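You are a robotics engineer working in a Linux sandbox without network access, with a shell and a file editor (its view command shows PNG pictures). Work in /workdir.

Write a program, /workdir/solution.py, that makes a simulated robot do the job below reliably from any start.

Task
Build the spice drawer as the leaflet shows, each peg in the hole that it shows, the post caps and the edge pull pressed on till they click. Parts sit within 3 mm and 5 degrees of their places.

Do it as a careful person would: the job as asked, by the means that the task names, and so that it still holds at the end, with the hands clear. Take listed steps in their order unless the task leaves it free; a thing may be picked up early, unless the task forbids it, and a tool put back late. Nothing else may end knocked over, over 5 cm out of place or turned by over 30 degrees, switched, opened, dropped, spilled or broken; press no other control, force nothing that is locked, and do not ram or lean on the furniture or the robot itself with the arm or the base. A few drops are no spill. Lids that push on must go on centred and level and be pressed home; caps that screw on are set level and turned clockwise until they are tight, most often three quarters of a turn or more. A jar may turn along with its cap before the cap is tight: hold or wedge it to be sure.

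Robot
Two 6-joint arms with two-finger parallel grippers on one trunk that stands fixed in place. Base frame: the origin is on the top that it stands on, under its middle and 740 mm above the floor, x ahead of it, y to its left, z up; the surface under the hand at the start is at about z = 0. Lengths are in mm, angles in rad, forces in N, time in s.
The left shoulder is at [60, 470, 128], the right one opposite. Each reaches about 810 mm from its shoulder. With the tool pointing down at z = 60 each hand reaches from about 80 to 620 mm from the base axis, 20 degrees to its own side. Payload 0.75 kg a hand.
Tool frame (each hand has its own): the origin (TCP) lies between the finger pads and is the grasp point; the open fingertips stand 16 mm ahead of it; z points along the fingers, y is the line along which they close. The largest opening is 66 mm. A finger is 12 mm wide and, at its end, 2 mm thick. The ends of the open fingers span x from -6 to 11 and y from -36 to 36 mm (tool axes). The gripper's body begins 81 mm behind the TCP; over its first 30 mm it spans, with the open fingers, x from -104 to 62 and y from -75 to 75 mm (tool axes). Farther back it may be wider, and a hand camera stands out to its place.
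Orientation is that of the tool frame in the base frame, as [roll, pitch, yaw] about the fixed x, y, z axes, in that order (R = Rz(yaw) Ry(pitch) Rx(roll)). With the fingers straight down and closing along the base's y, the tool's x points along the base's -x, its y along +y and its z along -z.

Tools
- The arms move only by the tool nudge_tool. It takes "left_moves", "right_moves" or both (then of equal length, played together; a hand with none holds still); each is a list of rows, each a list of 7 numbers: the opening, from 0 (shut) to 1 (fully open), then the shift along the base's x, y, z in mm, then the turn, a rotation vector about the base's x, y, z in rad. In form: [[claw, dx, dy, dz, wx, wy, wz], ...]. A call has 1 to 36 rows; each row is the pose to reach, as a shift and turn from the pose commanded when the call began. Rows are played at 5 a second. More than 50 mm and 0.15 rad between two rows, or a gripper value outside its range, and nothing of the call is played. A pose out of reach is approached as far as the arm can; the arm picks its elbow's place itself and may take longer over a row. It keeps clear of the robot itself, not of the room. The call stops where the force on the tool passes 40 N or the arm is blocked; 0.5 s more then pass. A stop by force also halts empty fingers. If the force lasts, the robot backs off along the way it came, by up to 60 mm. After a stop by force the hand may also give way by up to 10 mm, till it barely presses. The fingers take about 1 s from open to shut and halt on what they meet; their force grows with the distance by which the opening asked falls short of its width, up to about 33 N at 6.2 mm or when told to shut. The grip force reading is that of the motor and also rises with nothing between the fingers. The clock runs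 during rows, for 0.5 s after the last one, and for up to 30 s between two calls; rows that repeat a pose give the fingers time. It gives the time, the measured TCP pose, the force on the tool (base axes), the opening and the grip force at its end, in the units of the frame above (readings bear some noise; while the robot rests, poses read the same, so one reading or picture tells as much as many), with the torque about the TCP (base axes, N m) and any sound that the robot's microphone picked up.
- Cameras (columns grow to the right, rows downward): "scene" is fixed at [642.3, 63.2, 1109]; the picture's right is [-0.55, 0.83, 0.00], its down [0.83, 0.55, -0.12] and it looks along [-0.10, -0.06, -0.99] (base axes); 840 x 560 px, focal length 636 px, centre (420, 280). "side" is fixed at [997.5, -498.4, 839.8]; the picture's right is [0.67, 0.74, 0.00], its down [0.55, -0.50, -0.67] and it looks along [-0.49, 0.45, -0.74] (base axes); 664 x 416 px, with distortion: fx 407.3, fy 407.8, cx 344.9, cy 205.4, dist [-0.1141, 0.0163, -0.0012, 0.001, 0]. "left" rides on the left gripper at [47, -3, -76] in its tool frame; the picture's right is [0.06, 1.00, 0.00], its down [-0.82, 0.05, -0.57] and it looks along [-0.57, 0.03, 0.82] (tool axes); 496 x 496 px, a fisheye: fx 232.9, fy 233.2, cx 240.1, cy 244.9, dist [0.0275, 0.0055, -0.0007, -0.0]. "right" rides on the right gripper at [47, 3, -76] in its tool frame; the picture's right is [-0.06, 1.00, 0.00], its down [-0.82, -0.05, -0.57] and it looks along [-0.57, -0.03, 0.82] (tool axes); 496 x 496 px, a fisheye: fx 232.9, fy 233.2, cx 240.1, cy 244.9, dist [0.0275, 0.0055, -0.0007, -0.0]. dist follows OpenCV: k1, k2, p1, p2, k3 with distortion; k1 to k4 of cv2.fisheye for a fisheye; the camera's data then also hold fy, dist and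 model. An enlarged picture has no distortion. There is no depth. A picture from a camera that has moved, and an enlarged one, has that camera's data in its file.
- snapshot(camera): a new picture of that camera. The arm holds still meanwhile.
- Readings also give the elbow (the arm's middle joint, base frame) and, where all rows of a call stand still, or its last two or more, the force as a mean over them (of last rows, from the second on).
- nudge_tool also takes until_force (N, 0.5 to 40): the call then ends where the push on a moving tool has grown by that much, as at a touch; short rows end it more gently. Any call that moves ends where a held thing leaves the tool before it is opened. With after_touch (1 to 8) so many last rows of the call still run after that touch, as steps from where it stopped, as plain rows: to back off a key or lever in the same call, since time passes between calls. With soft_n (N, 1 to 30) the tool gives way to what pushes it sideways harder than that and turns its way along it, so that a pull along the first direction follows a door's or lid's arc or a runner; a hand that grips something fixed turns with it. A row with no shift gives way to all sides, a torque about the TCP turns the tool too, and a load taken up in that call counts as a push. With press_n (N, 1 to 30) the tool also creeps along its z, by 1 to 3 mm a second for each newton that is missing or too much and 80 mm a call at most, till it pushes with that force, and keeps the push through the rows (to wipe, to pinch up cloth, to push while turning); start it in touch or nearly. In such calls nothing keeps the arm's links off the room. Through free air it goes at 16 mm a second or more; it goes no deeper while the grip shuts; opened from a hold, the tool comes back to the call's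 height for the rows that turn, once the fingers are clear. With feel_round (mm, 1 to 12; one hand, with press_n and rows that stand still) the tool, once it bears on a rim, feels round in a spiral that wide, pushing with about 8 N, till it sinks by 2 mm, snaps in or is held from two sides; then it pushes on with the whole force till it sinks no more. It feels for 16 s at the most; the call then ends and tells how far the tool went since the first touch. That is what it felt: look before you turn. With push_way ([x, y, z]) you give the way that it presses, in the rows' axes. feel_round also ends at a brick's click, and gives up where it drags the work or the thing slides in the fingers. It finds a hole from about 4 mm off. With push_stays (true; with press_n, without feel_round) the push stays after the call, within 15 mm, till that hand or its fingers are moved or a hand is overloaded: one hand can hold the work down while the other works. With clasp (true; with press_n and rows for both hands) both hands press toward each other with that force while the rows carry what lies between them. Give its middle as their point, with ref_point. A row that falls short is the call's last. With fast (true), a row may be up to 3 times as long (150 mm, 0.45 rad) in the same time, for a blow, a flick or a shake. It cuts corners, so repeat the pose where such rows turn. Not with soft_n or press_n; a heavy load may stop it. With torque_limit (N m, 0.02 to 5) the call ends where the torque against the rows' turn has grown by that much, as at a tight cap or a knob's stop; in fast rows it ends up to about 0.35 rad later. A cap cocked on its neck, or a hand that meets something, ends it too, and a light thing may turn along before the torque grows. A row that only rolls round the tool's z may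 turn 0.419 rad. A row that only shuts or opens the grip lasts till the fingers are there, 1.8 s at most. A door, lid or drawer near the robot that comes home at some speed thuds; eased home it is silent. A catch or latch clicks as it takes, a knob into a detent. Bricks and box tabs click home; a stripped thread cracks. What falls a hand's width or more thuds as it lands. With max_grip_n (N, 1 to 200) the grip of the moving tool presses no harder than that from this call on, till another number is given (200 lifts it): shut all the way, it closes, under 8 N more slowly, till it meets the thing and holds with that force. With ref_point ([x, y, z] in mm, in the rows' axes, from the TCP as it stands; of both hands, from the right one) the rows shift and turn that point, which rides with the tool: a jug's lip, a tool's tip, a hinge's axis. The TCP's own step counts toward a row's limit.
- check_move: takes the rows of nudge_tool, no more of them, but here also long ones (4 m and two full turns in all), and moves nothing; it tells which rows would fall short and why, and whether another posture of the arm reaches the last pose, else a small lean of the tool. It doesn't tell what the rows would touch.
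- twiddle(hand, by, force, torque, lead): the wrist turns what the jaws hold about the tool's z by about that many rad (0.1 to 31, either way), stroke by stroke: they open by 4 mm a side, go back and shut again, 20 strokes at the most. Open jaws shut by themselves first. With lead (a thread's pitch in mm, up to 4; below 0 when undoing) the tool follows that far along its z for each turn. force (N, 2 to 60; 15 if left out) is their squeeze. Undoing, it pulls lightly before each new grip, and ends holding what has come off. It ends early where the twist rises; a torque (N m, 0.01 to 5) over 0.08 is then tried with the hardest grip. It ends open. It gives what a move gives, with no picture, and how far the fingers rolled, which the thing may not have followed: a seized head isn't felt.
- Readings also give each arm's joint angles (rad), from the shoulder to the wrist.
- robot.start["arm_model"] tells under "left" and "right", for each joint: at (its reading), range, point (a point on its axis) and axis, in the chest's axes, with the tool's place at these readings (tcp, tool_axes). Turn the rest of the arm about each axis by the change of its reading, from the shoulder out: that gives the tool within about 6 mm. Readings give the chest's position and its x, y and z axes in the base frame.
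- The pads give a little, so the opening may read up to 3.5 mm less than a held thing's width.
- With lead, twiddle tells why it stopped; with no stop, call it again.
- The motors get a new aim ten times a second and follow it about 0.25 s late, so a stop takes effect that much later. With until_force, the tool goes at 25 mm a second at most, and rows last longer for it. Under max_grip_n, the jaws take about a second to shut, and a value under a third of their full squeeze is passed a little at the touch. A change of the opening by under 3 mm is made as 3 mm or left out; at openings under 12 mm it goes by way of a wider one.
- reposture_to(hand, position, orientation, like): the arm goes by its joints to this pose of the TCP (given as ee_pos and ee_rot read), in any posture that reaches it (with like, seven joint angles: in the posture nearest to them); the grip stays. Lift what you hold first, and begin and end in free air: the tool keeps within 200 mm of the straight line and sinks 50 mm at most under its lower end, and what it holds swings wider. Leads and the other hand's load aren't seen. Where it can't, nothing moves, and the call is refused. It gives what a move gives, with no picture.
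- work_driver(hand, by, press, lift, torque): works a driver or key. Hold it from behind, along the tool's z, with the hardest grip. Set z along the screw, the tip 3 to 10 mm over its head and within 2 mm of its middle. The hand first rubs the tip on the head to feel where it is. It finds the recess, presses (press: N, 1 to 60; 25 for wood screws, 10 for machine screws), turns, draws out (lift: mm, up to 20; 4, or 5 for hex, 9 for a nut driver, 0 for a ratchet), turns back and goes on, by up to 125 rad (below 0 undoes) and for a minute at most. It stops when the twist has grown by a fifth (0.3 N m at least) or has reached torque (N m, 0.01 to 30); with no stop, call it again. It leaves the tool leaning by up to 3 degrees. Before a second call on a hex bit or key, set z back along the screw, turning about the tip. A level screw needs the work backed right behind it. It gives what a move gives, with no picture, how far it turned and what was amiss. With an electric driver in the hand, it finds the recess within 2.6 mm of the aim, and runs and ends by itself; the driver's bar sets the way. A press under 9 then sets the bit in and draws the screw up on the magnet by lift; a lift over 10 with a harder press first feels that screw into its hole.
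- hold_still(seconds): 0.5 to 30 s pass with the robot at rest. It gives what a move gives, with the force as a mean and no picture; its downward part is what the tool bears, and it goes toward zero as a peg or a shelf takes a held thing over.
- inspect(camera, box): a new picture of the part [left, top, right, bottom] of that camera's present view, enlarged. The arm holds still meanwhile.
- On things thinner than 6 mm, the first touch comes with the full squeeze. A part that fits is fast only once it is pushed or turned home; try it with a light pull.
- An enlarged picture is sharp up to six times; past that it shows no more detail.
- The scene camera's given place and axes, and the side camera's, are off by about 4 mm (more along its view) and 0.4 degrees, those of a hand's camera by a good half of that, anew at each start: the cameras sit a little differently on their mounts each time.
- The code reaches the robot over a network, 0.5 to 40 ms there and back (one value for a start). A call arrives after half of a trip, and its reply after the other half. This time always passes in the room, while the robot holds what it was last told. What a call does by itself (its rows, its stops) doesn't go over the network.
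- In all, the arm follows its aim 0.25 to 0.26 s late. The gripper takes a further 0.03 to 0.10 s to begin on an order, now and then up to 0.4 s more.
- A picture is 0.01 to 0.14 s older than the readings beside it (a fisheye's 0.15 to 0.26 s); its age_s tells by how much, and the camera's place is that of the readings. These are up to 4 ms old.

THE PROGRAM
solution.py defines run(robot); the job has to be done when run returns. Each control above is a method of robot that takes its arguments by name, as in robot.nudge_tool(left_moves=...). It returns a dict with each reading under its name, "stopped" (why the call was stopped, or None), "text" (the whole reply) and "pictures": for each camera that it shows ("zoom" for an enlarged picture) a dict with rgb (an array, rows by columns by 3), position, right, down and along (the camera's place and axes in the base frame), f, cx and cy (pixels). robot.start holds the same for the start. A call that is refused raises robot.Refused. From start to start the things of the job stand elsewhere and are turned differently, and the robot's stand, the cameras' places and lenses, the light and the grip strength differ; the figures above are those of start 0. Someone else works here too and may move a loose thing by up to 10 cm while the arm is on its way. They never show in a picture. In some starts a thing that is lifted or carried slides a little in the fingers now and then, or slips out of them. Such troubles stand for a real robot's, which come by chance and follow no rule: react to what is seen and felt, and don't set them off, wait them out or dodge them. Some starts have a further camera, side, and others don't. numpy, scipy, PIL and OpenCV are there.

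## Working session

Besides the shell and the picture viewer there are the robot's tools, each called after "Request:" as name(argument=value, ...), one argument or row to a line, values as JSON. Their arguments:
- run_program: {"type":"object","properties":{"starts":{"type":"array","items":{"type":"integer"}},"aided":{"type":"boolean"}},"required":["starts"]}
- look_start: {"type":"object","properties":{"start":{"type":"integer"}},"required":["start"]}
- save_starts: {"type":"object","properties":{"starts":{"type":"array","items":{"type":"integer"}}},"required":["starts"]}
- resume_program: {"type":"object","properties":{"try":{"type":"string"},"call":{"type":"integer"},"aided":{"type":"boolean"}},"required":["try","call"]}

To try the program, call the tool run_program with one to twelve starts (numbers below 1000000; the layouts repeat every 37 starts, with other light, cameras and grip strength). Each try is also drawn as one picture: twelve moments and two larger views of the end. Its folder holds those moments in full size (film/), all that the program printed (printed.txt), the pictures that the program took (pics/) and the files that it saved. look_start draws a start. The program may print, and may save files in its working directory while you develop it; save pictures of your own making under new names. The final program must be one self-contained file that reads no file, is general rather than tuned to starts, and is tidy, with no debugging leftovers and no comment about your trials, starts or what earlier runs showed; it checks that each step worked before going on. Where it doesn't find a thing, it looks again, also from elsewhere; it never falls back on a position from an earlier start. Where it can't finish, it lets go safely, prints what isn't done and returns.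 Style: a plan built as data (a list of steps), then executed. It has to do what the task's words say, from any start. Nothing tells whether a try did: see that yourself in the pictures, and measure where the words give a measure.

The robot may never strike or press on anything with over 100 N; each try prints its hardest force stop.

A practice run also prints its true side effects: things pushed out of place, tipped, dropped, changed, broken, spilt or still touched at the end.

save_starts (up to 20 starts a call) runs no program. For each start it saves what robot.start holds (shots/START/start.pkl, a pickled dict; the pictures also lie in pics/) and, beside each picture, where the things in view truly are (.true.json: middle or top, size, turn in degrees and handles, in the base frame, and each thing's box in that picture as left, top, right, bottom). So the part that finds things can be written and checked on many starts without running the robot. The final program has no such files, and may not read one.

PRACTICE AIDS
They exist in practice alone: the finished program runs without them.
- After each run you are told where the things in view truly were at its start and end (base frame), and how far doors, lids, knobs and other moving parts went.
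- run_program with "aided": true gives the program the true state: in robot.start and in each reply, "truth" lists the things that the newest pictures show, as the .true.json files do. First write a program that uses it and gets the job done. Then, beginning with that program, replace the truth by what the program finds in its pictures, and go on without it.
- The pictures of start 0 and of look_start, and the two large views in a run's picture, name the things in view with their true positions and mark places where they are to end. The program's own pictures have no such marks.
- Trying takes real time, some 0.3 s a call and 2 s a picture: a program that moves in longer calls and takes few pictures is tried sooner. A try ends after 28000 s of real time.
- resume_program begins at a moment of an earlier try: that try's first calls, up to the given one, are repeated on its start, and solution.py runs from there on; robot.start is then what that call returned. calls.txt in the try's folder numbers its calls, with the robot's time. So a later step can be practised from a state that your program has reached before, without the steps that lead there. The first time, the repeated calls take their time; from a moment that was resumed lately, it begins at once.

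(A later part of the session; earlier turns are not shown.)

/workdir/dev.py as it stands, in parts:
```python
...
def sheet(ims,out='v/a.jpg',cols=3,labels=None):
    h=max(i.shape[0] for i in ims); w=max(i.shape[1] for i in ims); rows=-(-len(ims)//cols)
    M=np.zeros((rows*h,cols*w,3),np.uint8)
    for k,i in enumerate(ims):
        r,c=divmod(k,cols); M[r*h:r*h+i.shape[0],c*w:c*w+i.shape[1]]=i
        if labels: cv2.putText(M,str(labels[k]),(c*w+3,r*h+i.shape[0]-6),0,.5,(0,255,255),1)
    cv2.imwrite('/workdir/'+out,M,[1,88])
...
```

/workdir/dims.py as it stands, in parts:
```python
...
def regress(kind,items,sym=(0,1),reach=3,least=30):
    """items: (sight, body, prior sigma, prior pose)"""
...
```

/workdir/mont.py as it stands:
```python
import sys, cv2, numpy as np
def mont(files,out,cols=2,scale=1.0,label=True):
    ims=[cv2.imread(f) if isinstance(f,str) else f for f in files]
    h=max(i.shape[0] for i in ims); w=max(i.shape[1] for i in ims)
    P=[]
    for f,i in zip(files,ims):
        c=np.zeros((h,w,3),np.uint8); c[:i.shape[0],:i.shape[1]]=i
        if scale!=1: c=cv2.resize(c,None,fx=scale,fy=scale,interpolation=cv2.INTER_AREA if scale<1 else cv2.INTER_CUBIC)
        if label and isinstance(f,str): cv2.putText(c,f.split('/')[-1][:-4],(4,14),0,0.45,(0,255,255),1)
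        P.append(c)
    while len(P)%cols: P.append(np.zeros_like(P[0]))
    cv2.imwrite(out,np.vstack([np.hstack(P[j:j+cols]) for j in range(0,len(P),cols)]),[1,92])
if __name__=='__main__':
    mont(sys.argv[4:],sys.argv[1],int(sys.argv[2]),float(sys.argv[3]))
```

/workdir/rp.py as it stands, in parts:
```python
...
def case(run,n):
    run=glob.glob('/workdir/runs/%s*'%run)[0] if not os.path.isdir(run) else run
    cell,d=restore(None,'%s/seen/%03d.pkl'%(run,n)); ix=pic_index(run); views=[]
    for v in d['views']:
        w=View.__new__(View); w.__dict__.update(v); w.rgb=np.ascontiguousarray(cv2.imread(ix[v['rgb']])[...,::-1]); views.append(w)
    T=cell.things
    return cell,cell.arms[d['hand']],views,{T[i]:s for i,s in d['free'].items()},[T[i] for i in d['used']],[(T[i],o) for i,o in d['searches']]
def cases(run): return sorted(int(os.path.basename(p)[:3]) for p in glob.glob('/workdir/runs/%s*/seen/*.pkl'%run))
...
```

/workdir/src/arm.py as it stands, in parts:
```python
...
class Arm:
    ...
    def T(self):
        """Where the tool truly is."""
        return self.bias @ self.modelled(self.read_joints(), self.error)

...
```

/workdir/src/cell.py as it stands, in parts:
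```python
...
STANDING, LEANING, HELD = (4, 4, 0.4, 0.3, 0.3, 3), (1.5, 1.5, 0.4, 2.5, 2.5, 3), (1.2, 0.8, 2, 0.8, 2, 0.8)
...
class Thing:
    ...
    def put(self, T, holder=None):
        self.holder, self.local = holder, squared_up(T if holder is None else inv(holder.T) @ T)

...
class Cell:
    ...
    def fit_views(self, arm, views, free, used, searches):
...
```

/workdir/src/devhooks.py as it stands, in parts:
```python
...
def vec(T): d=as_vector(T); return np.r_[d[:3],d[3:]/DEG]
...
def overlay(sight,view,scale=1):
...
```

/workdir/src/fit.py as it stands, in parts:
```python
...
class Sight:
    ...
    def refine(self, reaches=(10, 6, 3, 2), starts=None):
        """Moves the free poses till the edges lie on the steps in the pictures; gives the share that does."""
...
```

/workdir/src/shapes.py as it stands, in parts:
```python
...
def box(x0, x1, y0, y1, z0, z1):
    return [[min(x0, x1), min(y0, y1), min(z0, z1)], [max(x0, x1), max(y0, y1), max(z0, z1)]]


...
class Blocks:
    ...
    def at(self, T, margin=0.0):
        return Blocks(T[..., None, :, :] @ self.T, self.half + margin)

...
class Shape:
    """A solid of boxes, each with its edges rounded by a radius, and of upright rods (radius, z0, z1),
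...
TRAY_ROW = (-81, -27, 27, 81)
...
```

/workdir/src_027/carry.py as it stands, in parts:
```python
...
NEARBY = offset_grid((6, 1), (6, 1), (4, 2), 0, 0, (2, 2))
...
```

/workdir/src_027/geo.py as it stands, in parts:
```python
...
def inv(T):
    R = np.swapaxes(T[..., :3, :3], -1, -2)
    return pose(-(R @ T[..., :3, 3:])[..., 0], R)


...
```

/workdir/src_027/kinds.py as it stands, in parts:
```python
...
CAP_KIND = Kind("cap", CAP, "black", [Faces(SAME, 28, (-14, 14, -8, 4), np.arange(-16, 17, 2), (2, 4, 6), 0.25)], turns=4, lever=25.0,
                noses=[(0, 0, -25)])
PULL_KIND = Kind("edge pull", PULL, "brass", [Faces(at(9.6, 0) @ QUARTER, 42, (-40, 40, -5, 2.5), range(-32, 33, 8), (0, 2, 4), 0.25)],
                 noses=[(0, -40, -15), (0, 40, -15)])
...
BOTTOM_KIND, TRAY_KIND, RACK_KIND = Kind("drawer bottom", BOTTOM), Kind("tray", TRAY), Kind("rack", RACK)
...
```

```bash
cd /workdir; for s in 39 38 40 41; do echo "--- $s"; grep -v "^  #.*cal\|^  cal\|^mount\|^  #.* fit\|stance [a-z]" runs/029_start$s/log.txt | cut -c1-330 | tail -22; done
```

```text
--- 39
  stance [-31.7 -21.6   0.    0.   -0.  -24. ] 7.504152397755618 10.0
 hold left [-33.4 117.4  16.7] 0.22602886734067965 0.08000000000000002
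 hold right [   0.  -118.    16.8] 0.1801467476287035 0.18000000000000005
  touch [-37.2 118.3   0.8] [-2.5  0.9 12.7]
  touch [  -1.  -119.     1.4] [-2.2 -3.4 10.8]
  slid [ 2.3 -1.6  0.  -0.  -0.   1.7] [array([-5.7,  4.7,  9.7]), array([3.4, 1. , 5. ])]
  #19 above drawer 0.10/596 [-0.8 -0.9  0.  -0.   0.  -0.4]
  #20 above drawer 0.11/808 [-1.5  1.1 -0.   0.   0.  -2.1]
  slid [ 0.8 -0.6 -0.   0.   0.  -0.4]
[{'name': 'drawer bottom', 'centre': [504.0, 0.0, 11.0], 'size': [280.0, 240.0, 22.0], 'yaw': 94.0, 'tilt': 0, 'foot_top_z': [0.0, 22.0]}] [480.8 -30.4  22.    0.    0.  -20. ]
  #21 hand left edge 0.85/309 [ 1.6 -0.1  0.  -0.  -0.   0.3] cam [ 0.9 -2.2  1.7  0.3  0.5  0.5]
['back panel', 'corner post', 'drawer bottom', 'jar peg', 'long divider', 'oak front panel', 'plain side panel', 'ribbed side panel', 'short divider']
  #22 hand left drawer 0.32/236 edge 0.64/321 [ 1.1 -6.8  0.3  0.1 -0.   0.1] cam [ 0.8 -2.   2.2 -0.  -0.1  0.2]
['back panel', 'corner post', 'drawer bottom', 'jar peg', 'long divider', 'oak front panel', 'plain side panel', 'ribbed side panel', 'short divider']
  #23 hand left drawer 0.53/184 edge 0.31/358 [-0.8  0.2 -0.2 -0.1  0.  -2.2] cam [ 0.5 -0.7 -1.6  0.2 -0.1  0.3]
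['back panel', 'corner post', 'drawer bottom', 'jar peg', 'long divider', 'oak front panel', 'plain side panel', 'ribbed side panel', 'short divider']
  #24 hand left drawer 0.98/1 edge 0.65/371 [ 1.5 -0.1  0.2 -0.1 -0.1  0.3] cam [ 1.7 -3.1  2.8  0.9  0.9  1. ]
['back panel', 'corner post', 'drawer bottom', 'jar peg', 'long divider', 'oak front panel', 'plain side panel', 'ribbed side panel', 'short divider']
skip 0 0.9
skip 1.2 0.3
  #25 hand left drawer 0.16/339 edge 0.68/353 [ 0.8 -4.1 -0.1 -0.   0.   0.7] cam [ 2.2  1.8 -0.3  0.1 -0.3  0. ]
['back panel', 'corner post', 'drawer bottom', 'jar peg', 'long divider', 'oak front panel', 'plain side panel', 'ribbed side panel', 'short divider']
--- 38
 hold left [-66.8 117.   16.4] 0.31613644216758785 0.020000000000000004
 hold right [   0.9 -116.5   16.7] 0.08370828776686677 0.08000000000000002
  touch [-70.9 118.7   0.9] [-1.3  1.1 12.7]
  touch [  -1.2 -120.     0.9] [-5.3 -4.  12.8]
  slid [ 2.6 -0.9  0.   0.  -0.   2. ] [array([-3.8,  3.8,  0.9]), array([4.4, 0.4, 3.9])]
  #22 above drawer 0.13/541 [-11.6  -8.2   0.   -0.   -0.   -2.1]
  slid [ 0.5 -1.8  0.   0.  -0.  -0.1] [array([ 1.2, -1.5,  1. ]), array([5.5, 0.4, 5.5])]
  #23 above drawer 0.12/529 [-8.8 -6.3  0.  -0.   0.   1. ]
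  #24 above drawer 0.07/722 [-1.2 -0.4  0.  -0.  -0.   0.1]
  slid [-0.7 -2.3  0.  -0.  -0.   0. ]
[{'name': 'drawer bottom', 'centre': [550.0, -52.0, 11.0], 'size': [280.0, 240.0, 22.0], 'yaw': 93.0, 'tilt': 0, 'foot_top_z': [0.0, 22.0]}] [488.1 -34.8  22.   -0.   -0.  -21.4]
  #25 hand left edge 0.78/314 [ 0.5  1.4  0.1  0.  -0.1 -0.2] cam [-0.4 -1.1 -2.3  0.6  0.1  0. ]
['back panel', 'corner post', 'drawer bottom', 'jar peg', 'long divider', 'oak front panel', 'plain side panel', 'ribbed side panel', 'short divider']
  #26 hand left drawer 0.25/248 edge 0.70/327 [ 0.  -0.9 -0.  -0.   0.1 -0.1] cam [ 0.4 -3.2 -1.8  0.4 -0.2  1.5]
['back panel', 'corner post', 'drawer bottom', 'jar peg', 'long divider', 'oak front panel', 'plain side panel', 'ribbed side panel', 'short divider']
  #27 hand left drawer 0.44/171 edge 0.26/360 [-0.8 -0.5 -0.1 -0.   0.  -1.8] cam [ 1.3 -0.6 -1.6 -0.3 -0.2 -0. ]
['back panel', 'corner post', 'drawer bottom', 'jar peg', 'long divider', 'oak front panel', 'plain side panel', 'ribbed side panel', 'short divider']
  #28 hand left drawer 0.51/14 edge 0.56/363 [-2.1 -1.2  0.   0.1  0.   0.7] cam [-0.4 -6.6 -1.6  0.1 -0.5 -0.7]
['back panel', 'corner post', 'drawer bottom', 'jar peg', 'long divider', 'oak front panel', 'plain side panel', 'ribbed side panel', 'short divider']
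skip 0 0.9
skip 1.2 0.3
skip -1.2 1.0
--- 40
  touch [ -36.2 -119.1    0.8] [-4.1 -6.2  8.4]
  slid [ 2.5  2.1 -0.  -0.   0.  -2.2] [array([ 4.7, -2. ,  4.4]), array([-6.9, -5.3,  8.6])]
  #21 above drawer 0.12/551 [ 0.1  0.2 -0.  -0.  -0.   0.4]
  slid [-1.   2.4 -0.  -0.   0.  -0.3] [array([3. , 0.7, 4.6]), array([-6.4, -3.7,  8.3])]
  #22 above drawer 0.16/535 [ 0.4  0.5 -0.   0.  -0.  -0.1]
  #23 above drawer 0.18/721 [ 2.6 -1.3 -0.   0.  -0.   1.6]
  slid [ 1.6  1.1 -0.   0.  -0.   1.3]
[{'name': 'drawer bottom', 'centre': [503.0, 19.0, 11.0], 'size': [280.0, 240.0, 22.0], 'yaw': 91.0, 'tilt': 0, 'foot_top_z': [0.0, 22.0]}] [476.6  37.6  22.    0.   -0.   20.4]
  #24 hand left edge 0.68/315 [ 1.7 -0.2  0.3 -0.  -0.2  0.6] cam [-0.1  0.2 -1.1  0.7  0.   0.2]
['back panel', 'corner post', 'drawer bottom', 'jar peg', 'long divider', 'oak front panel', 'plain side panel', 'ribbed side panel', 'short divider']
  #25 hand left drawer 0.31/217 edge 0.66/323 [ 1.4 -5.3  0.2  0.  -0.   0. ] cam [ 1.7 -2.6  1.5 -0.4 -0.1  0.1]
['back panel', 'corner post', 'drawer bottom', 'jar peg', 'long divider', 'oak front panel', 'plain side panel', 'ribbed side panel', 'short divider']
  #26 hand left drawer 0.45/159 rack 0.35/171 tray 0.21/153 edge 0.67/336 [-0.2 -0.9 -0.2 -0.1  0.1  0.7] cam [-1.1 -4.5 -1.8  0.9  0.1  1.8]
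['back panel', 'corner post', 'drawer bottom', 'jar peg', 'long divider', 'oak front panel', 'plain side panel', 'ribbed side panel', 'short divider']
  #27 hand left drawer 0.01/1 edge 0.67/360 [ 4.4 -1.5  0.3 -0.   0.1  0.4] cam [ 1.3 -4.6  0.4  0.5  0.5  0.9]
['back panel', 'corner post', 'drawer bottom', 'jar peg', 'long divider', 'oak front panel', 'plain side panel', 'ribbed side panel', 'short divider']
skip 0 0.9
   miss l [-1.2 -0.4 -8.5] [-0. 18. -7. -3.  7.  4.]
  #28 hand left edge 0.67/418 [ 2.6  0.1  0.1 -0.   0.1  0. ] cam [-1.2 -1.9  2.   0.1 -0.8 -0.6]
['back panel', 'corner post', 'drawer bottom', 'jar peg', 'long divider', 'oak front panel', 'plain side panel', 'ribbed side panel', 'short divider']
  #29 hand left drawer 0.20/257 edge 0.60/355 [ 0.4 -3.5  0.2  0.  -0.1  0.9] cam [ 1.3  1.8  0.7 -0.2  0.1 -0.4]
['back panel', 'corner post', 'drawer bottom', 'jar peg', 'long divider', 'oak front panel', 'plain side panel', 'ribbed side panel', 'short divider']
--- 41
   miss l [-0.9  0.2  5.7] [ 15.  -3. -17. -17.  10.   7.]
   miss r [-0.1 -1.2 10.5] [-33.   4. -39.  35.  25. -25.]
  #4 above back 0.90/302 [ 0.3 -0.  -0.   0.   0.7 -0.2] ribbed 0.81/298 [ 0.1 -0.  -0.   0.   0.8 -0.2] plain 0.94/214 [-0.4  0.  -0.  -0.1 -0.8 -0.2] long 0.79/245 [-0.4  0.1 -0.   0.  -0.7 -0.1] short 0.79/150 [-0.6  0.   0.  -0.2 -0.7 -0.2] short 0.79/144 [-0.2  0.  -0.  -0.2 -0.  -0. ] oak 0.23/295 [ 0.1 -0.7 -0.   0.5  0.1
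Traceback (most recent call last):
  File "solution.py", line 2057, in run
    cell=Cell(robot); holes=take_stock(cell); steps=plan(holes); checkpoint(cell,'00',holes=holes,next=0)
                            ~~~~~~~~~~^^^^^^
  File "solution.py", line 1610, in take_stock
    find_holder(cell, view, TRAY_KIND, TRAY_TOP, ON_TRAY, 4)
    ~~~~~~~~~~~^^^^^^^^^^^^^^^^^^^^^^^^^^^^^^^^^^^^^^^^^^^^^
  File "solution.py", line 1531, in find_holder
    raise Trouble(f"the {kind.name} wasn't found")
<run_path>.Trouble: the tray wasn't found
```

```bash
cd /workdir; grep -n "cal\|above\|fit" runs/029_start38/log.txt | cut -c1-140 | sed -n '8,34p'; ./py - <<'E'
from dev import *
fs=sorted(glob.glob('runs/029_start38/film/*'))[:12]; print([os.path.basename(f) for f in fs])
sheet([cv2.resize(cv2.imread(f)[60:480,120:720],None,fx=.55,fy=.55) for f in fs],cols=4,labels=[os.path.basename(f) for f in fs])
E
```

```text
10:  #8 above cap 0.76/106 [-0.1 -0.4 -0.   0.2 -0.5 -0.1] cap 0.72/110 [-0.2 -0.6 -0.   0.2 -0.5 -0. ] cap 0.69/112 [-0.3 -0.9 -0.   0.2 -0
11:  #9 fit 0.66/709 [ 250.  -349.1    7.9   72.    64.4   64.1]
12:  #10 fit 0.34/702 [ 244.9 -396.3    6.9   70.8   63.4   64.7]
14:  #11 fit 0.67/146 [498.9 487.7  12.    0.4   0.4   0.4]
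15:  #12 fit 0.71/123 [580.7 143.3  12.    0.2   0.3   0. ]
16:  #13 fit 0.67/146 [498.9 487.7  12.    0.3   0.4   0.3]
18:  #14 cal drawer 0.71/280
19:  cal 0.73 [ 7.6 -1.4 -6.4  0.3 -3.3  1.3] [ 0.4 -0.2  0.  -0.  -0.1 -0. ]
20:  #15 cal drawer 0.77/236
21:  cal 0.77 [ 1.  -0.9 -0.1  0.2 -0.2  0. ] [ 0.5 -0.1  0.1  0.1 -0.1  0. ]
22:  #16 cal drawer 0.79/179
23:  cal 0.77 [-0.2 -1.5 -0.3 -0.4  0.4  0.2] [-0.3 -1.1 -0.4 -0.3  0.1  0.1]
24:  #17 cal drawer 0.78/216
25:  cal 0.78 [ 1.1  0.8  0.6  0.2  0.2 -0.1] [ 0.7  0.6  0.5  0.2  0.1 -0.1]
27:  #18 cal drawer 0.85/184
28:  cal 0.84 [10.5 -0.6 -3.9 -1.7  0.6 -2.9] [ 0.9 -0.6 -0.9 -0.2 -0.1 -0.1]
29:  #19 cal drawer 0.85/196
30:  cal 0.80 [-3.4 -1.  -0.6 -0.5 -0.2 -0. ] [-0.5  0.1 -0.1  0.   0.   0. ]
31:  #20 cal drawer 0.83/142
32:  cal 0.82 [ 0.8 -2.4 -1.3 -0.8 -0.4 -0.2] [ 0.6 -2.3 -1.8 -0.8 -0.1 -0.2]
33:  #21 cal drawer 0.80/217
34:  cal 0.81 [-1.7 -1.2  0.  -0.4  0.1  0.2] [-1.2 -0.9  0.1 -0.3  0.1  0.1]
35:== checkpoint 00 call 39 robot time 73.8 real 76 cpu 16
60:  #22 above drawer 0.13/541 [-11.6  -8.2   0.   -0.   -0.   -2.1]
62:  #23 above drawer 0.12/529 [-8.8 -6.3  0.  -0.   0.   1. ]
63:  #24 above drawer 0.07/722 [-1.2 -0.4  0.  -0.  -0.   0.1]
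['00_0s.png', '01_13s.png', '02_19s.png', '03_24s.png', '04_39s.png', '05_59s.png', '06_74s.png', '07_92s.png', '08_110s.png', '09_117s.png', '10_135s.png', '11_143s.png']
```

View /workdir/v/a.jpg

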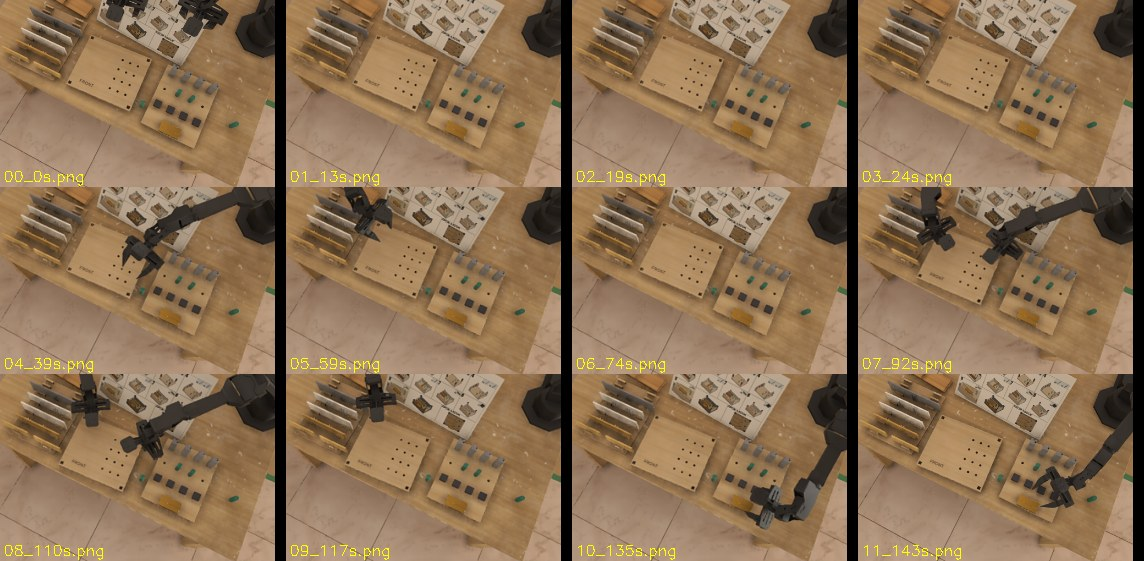

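```bash
cd /workdir; ./py - <<'E'
from rp import *
from dev import sheet
ims=[]
for r,n in [('029_start39',21),('029_start39',22),('029_start39',23),('029_start39',24),('029_start39',25),('029_start40',28)]:
    cell,arm,views,free,used,s=case(r,n); ims.append(cv2.resize((255*(views[1].rgb[...,::-1]/255.)**.8).astype(np.uint8),None,fx=.85,fy=.85))
sheet(ims,cols=3)
E
```

```text
(no output)
```

View /workdir/v/a.jpg

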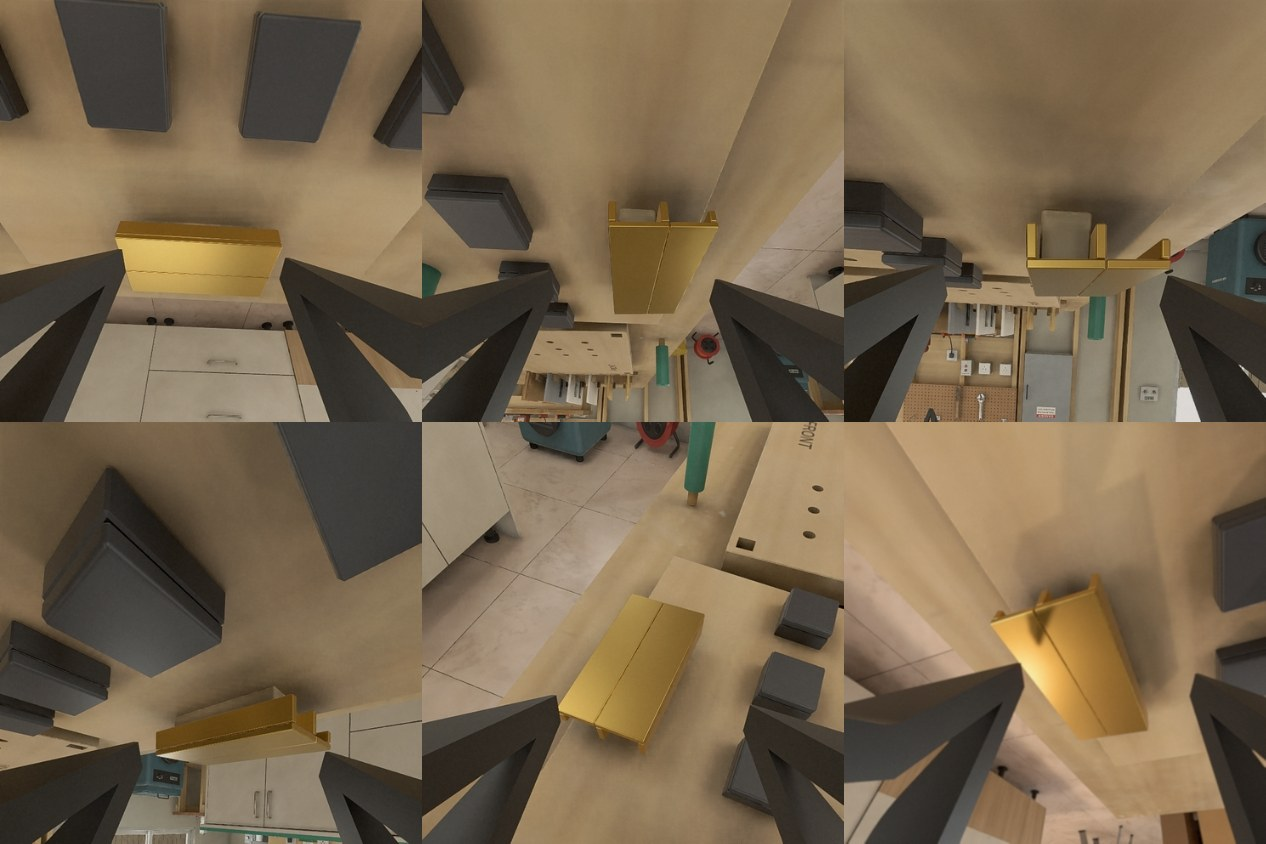

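```bash
cd /workdir; cat > /tmp/d3.py <<'E'
from dims import *
def make(a=11.4,b=8.4,c=30.6,d=27.6,L=40,t=2.5,leg=-11,lip=-5):
    return Shape([box(-a,a-.03,-L,L,0.03,t),box(a+.03,c,-L,L,0.03,t),box(-a,-b,-L,L,leg,-.03),box(b,a,-L,L,leg,-.03),box(d,c,-L,L,lip,-.03)],rounding=.5,spacing=.5)
import sys
PULL_KIND.shape=make(*map(float,sys.argv[1:]))
items=[]; ims=[]
for r in('029_start39','029_start38','029_start40'):
  for n in cases(r):
    cell,arm,views,free,used,s=case(r,n); t=next(iter(free))
    used=[x for x in cell.things if x.kind in(TRAY_KIND,CAP_KIND)]
    b=cell.fit_views(arm,views,{t:(4,4,3,.3,.3,3)},used,[(t,NEARBY)]); B=b[t]
    sight,bodies=cell.sight(views,b[arm],{t:STANDING},used,arm); bodies[t].T=B.T
    tray=[x for x in used if x.kind is TRAY_KIND][0]
    print(r,n,'%.2f/%d'%(B.score,B.count),vec(inv(tray.T)@B.T),'tray %.2f'%b[tray].score)
    if B.score>.6: items.append((sight,bodies[t],(5,5,5,1,1,5),B.T.copy()))
    if r=='029_start39': ims.append(overlay(sight,views[1]))
regress(PULL_KIND,items,sym=(1,),reach=4)
sheet(ims[:3],cols=3)
E
./py /tmp/d3.py
```

```text
029_start39 21 0.89/621 [109.53  -2.79  13.42   0.74   0.87   0.03] tray 0.90
029_start39 22 0.75/457 [104.36  -2.33  15.65   0.76   0.82  -0.19] tray 0.89
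029_start39 23 0.64/412 [104.45  -1.81  15.92   0.76   0.83   1.09] tray 0.29
029_start39 24 0.73/630 [113.02  -3.3   14.82   0.69   0.98   2.01] tray 0.84
029_start39 25 0.66/650 [104.8    3.78  15.27   0.7    0.79   0.36] tray 0.93
029_start38 25 0.76/637 [109.9   -2.43  12.13  -0.48  -0.18  -0.36] tray 0.86
029_start38 26 0.73/471 [105.    -2.58  16.27  -0.45  -0.19   0.85] tray 0.76
029_start38 27 0.56/415 [104.71  -3.41  17.26  -0.32  -0.21   0.14] tray 0.60
029_start38 28 0.57/663 [109.08  -2.82  16.59  -0.44  -0.32  -0.62] tray 0.72
029_start40 24 0.74/636 [110.42   1.69  12.09   0.89   0.71   0.71] tray 0.83
029_start40 25 0.71/459 [104.38  -2.26  14.64   0.94   0.66  -0.12] tray 0.84
029_start40 26 0.59/402 [105.3   -0.29  16.97   0.76   0.67   0.47] tray 0.42
029_start40 27 0.56/648 [109.68  -0.32  15.19   0.8    0.67   2.24] tray 0.82
029_start40 28 0.71/740 [104.07   1.18  14.74   0.94   0.66  -0.42] tray 0.45
029_start40 29 0.70/656 [105.92  -3.17  14.97   0.88   0.62  -0.14] tray 0.89
edge pull 11 x-11.4:-0.13(0.37) x-8.4:-0.25(0.37) x11.4:-0.21(0.35) x27.6:-0.10(0.40) x30.6:-0.12(0.40) x8.4:+0.03(0.35) y40.0:+0.04(0.30) z-0.0:+0.27(0.29) z-11.0:+0.08(0.31) z-5.0:-0.04(0.35) z0.0:+0.15(0.29) z2.5:+0.18(0.29)
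```

View /workdir/v/a.jpg

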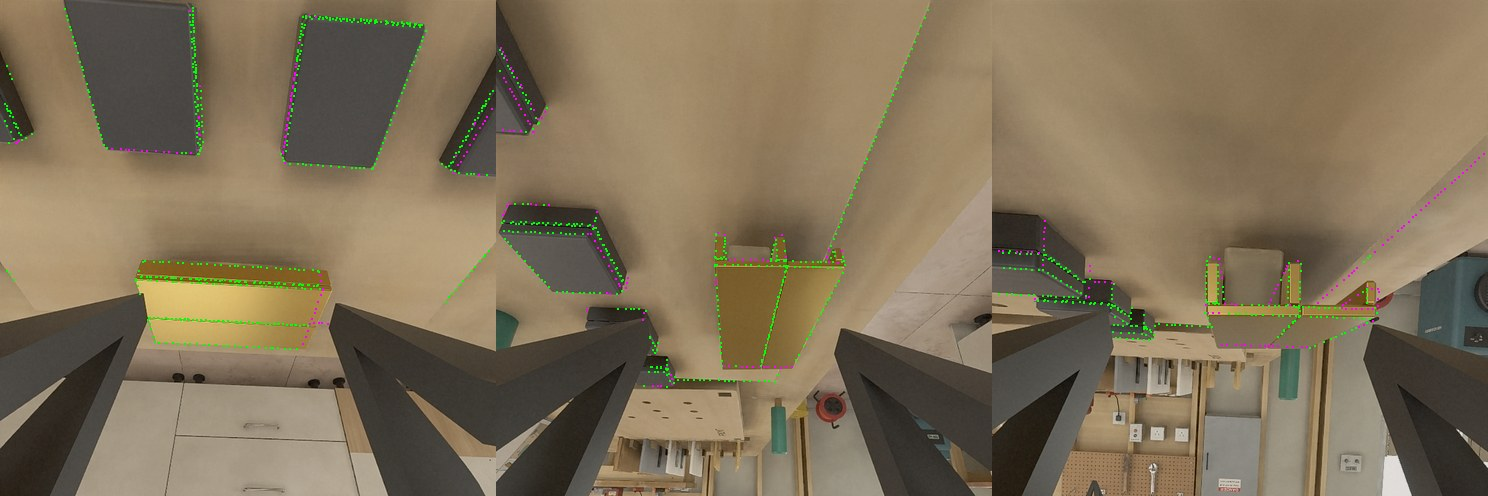

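```bash
cd /workdir; cat > /tmp/d3.py <<'E'
from dims import *
def make(a=11.4,b=8.4,c=30.6,d=27.6,L=40,t=2.5,leg=-11,lip=-5):
    return Shape([box(-a,a-.03,-L,L,0.03,t),box(a+.03,c,-L,L,0.03,t),box(-a,-b,-L,L,leg,-.03),box(b,a,-L,L,leg,-.03),box(d,c,-L,L,lip,-.03)],rounding=.5,spacing=.5)
data=[]
for r,ns in(('029_start39',(21,22,23,24,25)),('029_start40',(24,25,28))):
  for n in ns:
    cell,arm,views,free,used,s=case(r,n); t=next(iter(free))
    used=[x for x in cell.things if x.kind in(TRAY_KIND,CAP_KIND)]; tray=used[0]
    for c,y in zip(used[1:],TRAY_ROW): c.put(tray.T@at(40,y,8.1))
    t.put(tray.T@at(104.5,0,15))
    b=cell.fit_views(arm,views,{},used,[]); b[arm].sigma=None
    sight,bodies=cell.sight(views,b[arm],{t:(.7,.7,.7,.3,.3,.5)},[],arm); data.append((sight,bodies[t],tray.T))
def score(p,full=False):
    sh=make(*p[:8]); tot=[]
    for sight,B,T in data:
        B.shape=sh; B.T=T@at(p[8],0,p[9]); tot.append(sight.refine((4,2)))
    if full: print(np.round(tot,2),[vec(inv(T)@B.T)[:3] for _,B,T in data])
    return np.mean(tot)
p=np.array([11.4,8.4,30.6,27.6,40,2.5,-11,-5,104.5,15.])
for it,steps in enumerate([(-6,-4,-2,2,4),(-2,-1,-.5,.5,1,2),(-.6,-.3,.3,.6)]):
    for k in (4,9,8,6,2,3,0,1,5,7):
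        if it==0 and k not in(4,9,8,6): continue
        c=[p+np.eye(10)[k]*d for d in (0,)+steps]; p=c[np.argmax([score(x) for x in c])]
    print(p,score(p,True))
sheet([overlay(s,s.views[1]) for s,_,_ in data[:3]],cols=3)
E
time ./py /tmp/d3.py
```

```text
[0.86 0.69 0.63 0.49 0.78 0.77 0.6  0.65] [array([105.08,  -0.09,  16.96]), array([104.58,  -0.32,  16.54]), array([104.44,  -0.09,  17.33]), array([104.53,   0.06,  16.95]), array([104.59,  -0.  ,  16.86]), array([105.14,  -0.31,  16.83]), array([104.37,  -0.11,  16.52]), array([104.24,   0.62,  16.62])]
[ 11.4   8.4  30.6  27.6  40.    2.5  -9.   -5.  104.5  17. ] 0.6847439819467438
[0.88 0.79 0.69 0.49 0.8  0.8  0.74 0.65] [array([105.06,  -0.1 ,  17.11]), array([105.23,  -0.05,  16.99]), array([104.69,  -0.18,  17.34]), array([104.97,   0.03,  16.75]), array([104.71,   0.09,  17.16]), array([105.18,  -0.35,  16.89]), array([105.21,   0.03,  16.84]), array([104.83,   0.39,  17.46])]
[ 11.4   8.4  29.6  29.6  40.    2.5  -9.   -5.  105.   17. ] 0.7301623296052029
[0.89 0.79 0.7  0.48 0.81 0.81 0.75 0.65] [array([104.85,  -0.1 ,  17.49]), array([105.23,  -0.08,  17.3 ]), array([104.68,  -0.15,  17.61]), array([104.9 ,   0.02,  16.92]), array([104.67,   0.11,  17.49]), array([104.97,  -0.31,  17.28]), array([105.22,   0.1 ,  17.12]), array([104.8 ,   0.35,  17.77])]
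[ 11.4   8.4  29.6  29.6  40.    2.2  -9.   -5.  105.   17.3] 0.7333738309624176
real	0m51.211s
user	0m51.184s
sys	0m0.208s
```

View /workdir/v/a.jpg

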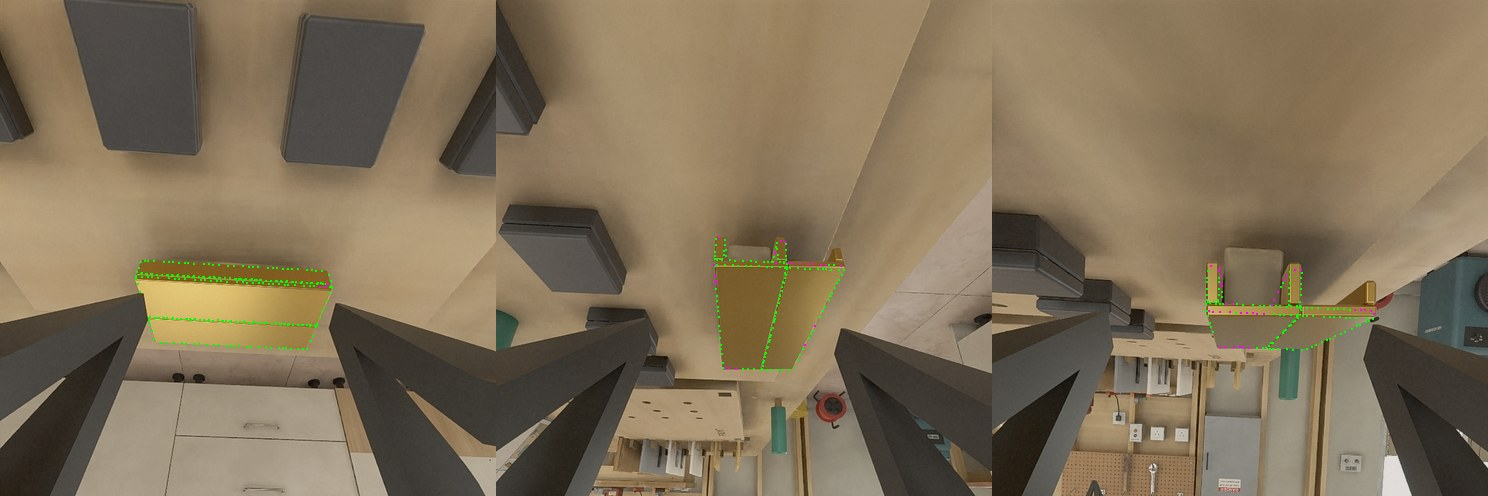

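```bash
cd /workdir; python3 - <<'E'
s=open('/tmp/d3.py').read()
s=s[:s.index('def score')]+'''
for p in ([11.2,8.4,29.8,27,40,2.3,-9.5,-5],):
    PULL_KIND.shape=sh=make(*p); items=[]
    for sight,B,T in data:
        B.shape=sh; B.T=T@at(105,0,17.2); print('%.2f'%sight.refine((4,2)),vec(inv(T)@B.T)[:3]); items.append((sight,B,(1,1,1,1,1,1),T@at(105,0,17.2)))
    regress(PULL_KIND,items,sym=(1,),reach=5,least=15)
sheet([cv2.resize(overlay(s,s.views[1],1)[220:400,180:400],None,fx=3,fy=3) for s,_,_ in data[1:3]],cols=2)
'''
open('/tmp/d4.py','w').write(s)
E
./py /tmp/d4.py
```

```text
0.85 [104.95  -0.09  17.35]
0.77 [104.88  -0.16  17.04]
0.66 [104.76  -0.05  17.54]
0.52 [104.87   0.01  16.75]
0.79 [104.7    0.11  17.38]
0.78 [105.1   -0.33  17.1 ]
0.70 [104.93  -0.03  16.86]
0.66 [104.44   0.46  17.33]
edge pull 8 x-11.2:-0.09(0.26) x-8.4:-0.16(0.27) x11.2:-0.19(0.27) x27.0:-0.05(0.32) x29.8:-0.21(0.29) x8.4:-0.21(0.27) y40.0:+0.05(0.14) z-0.0:+0.22(0.24) z-5.0:+0.05(0.35) z-9.5:-0.00(0.26) z0.0:+0.10(0.24) z2.3:+0.14(0.24)
```

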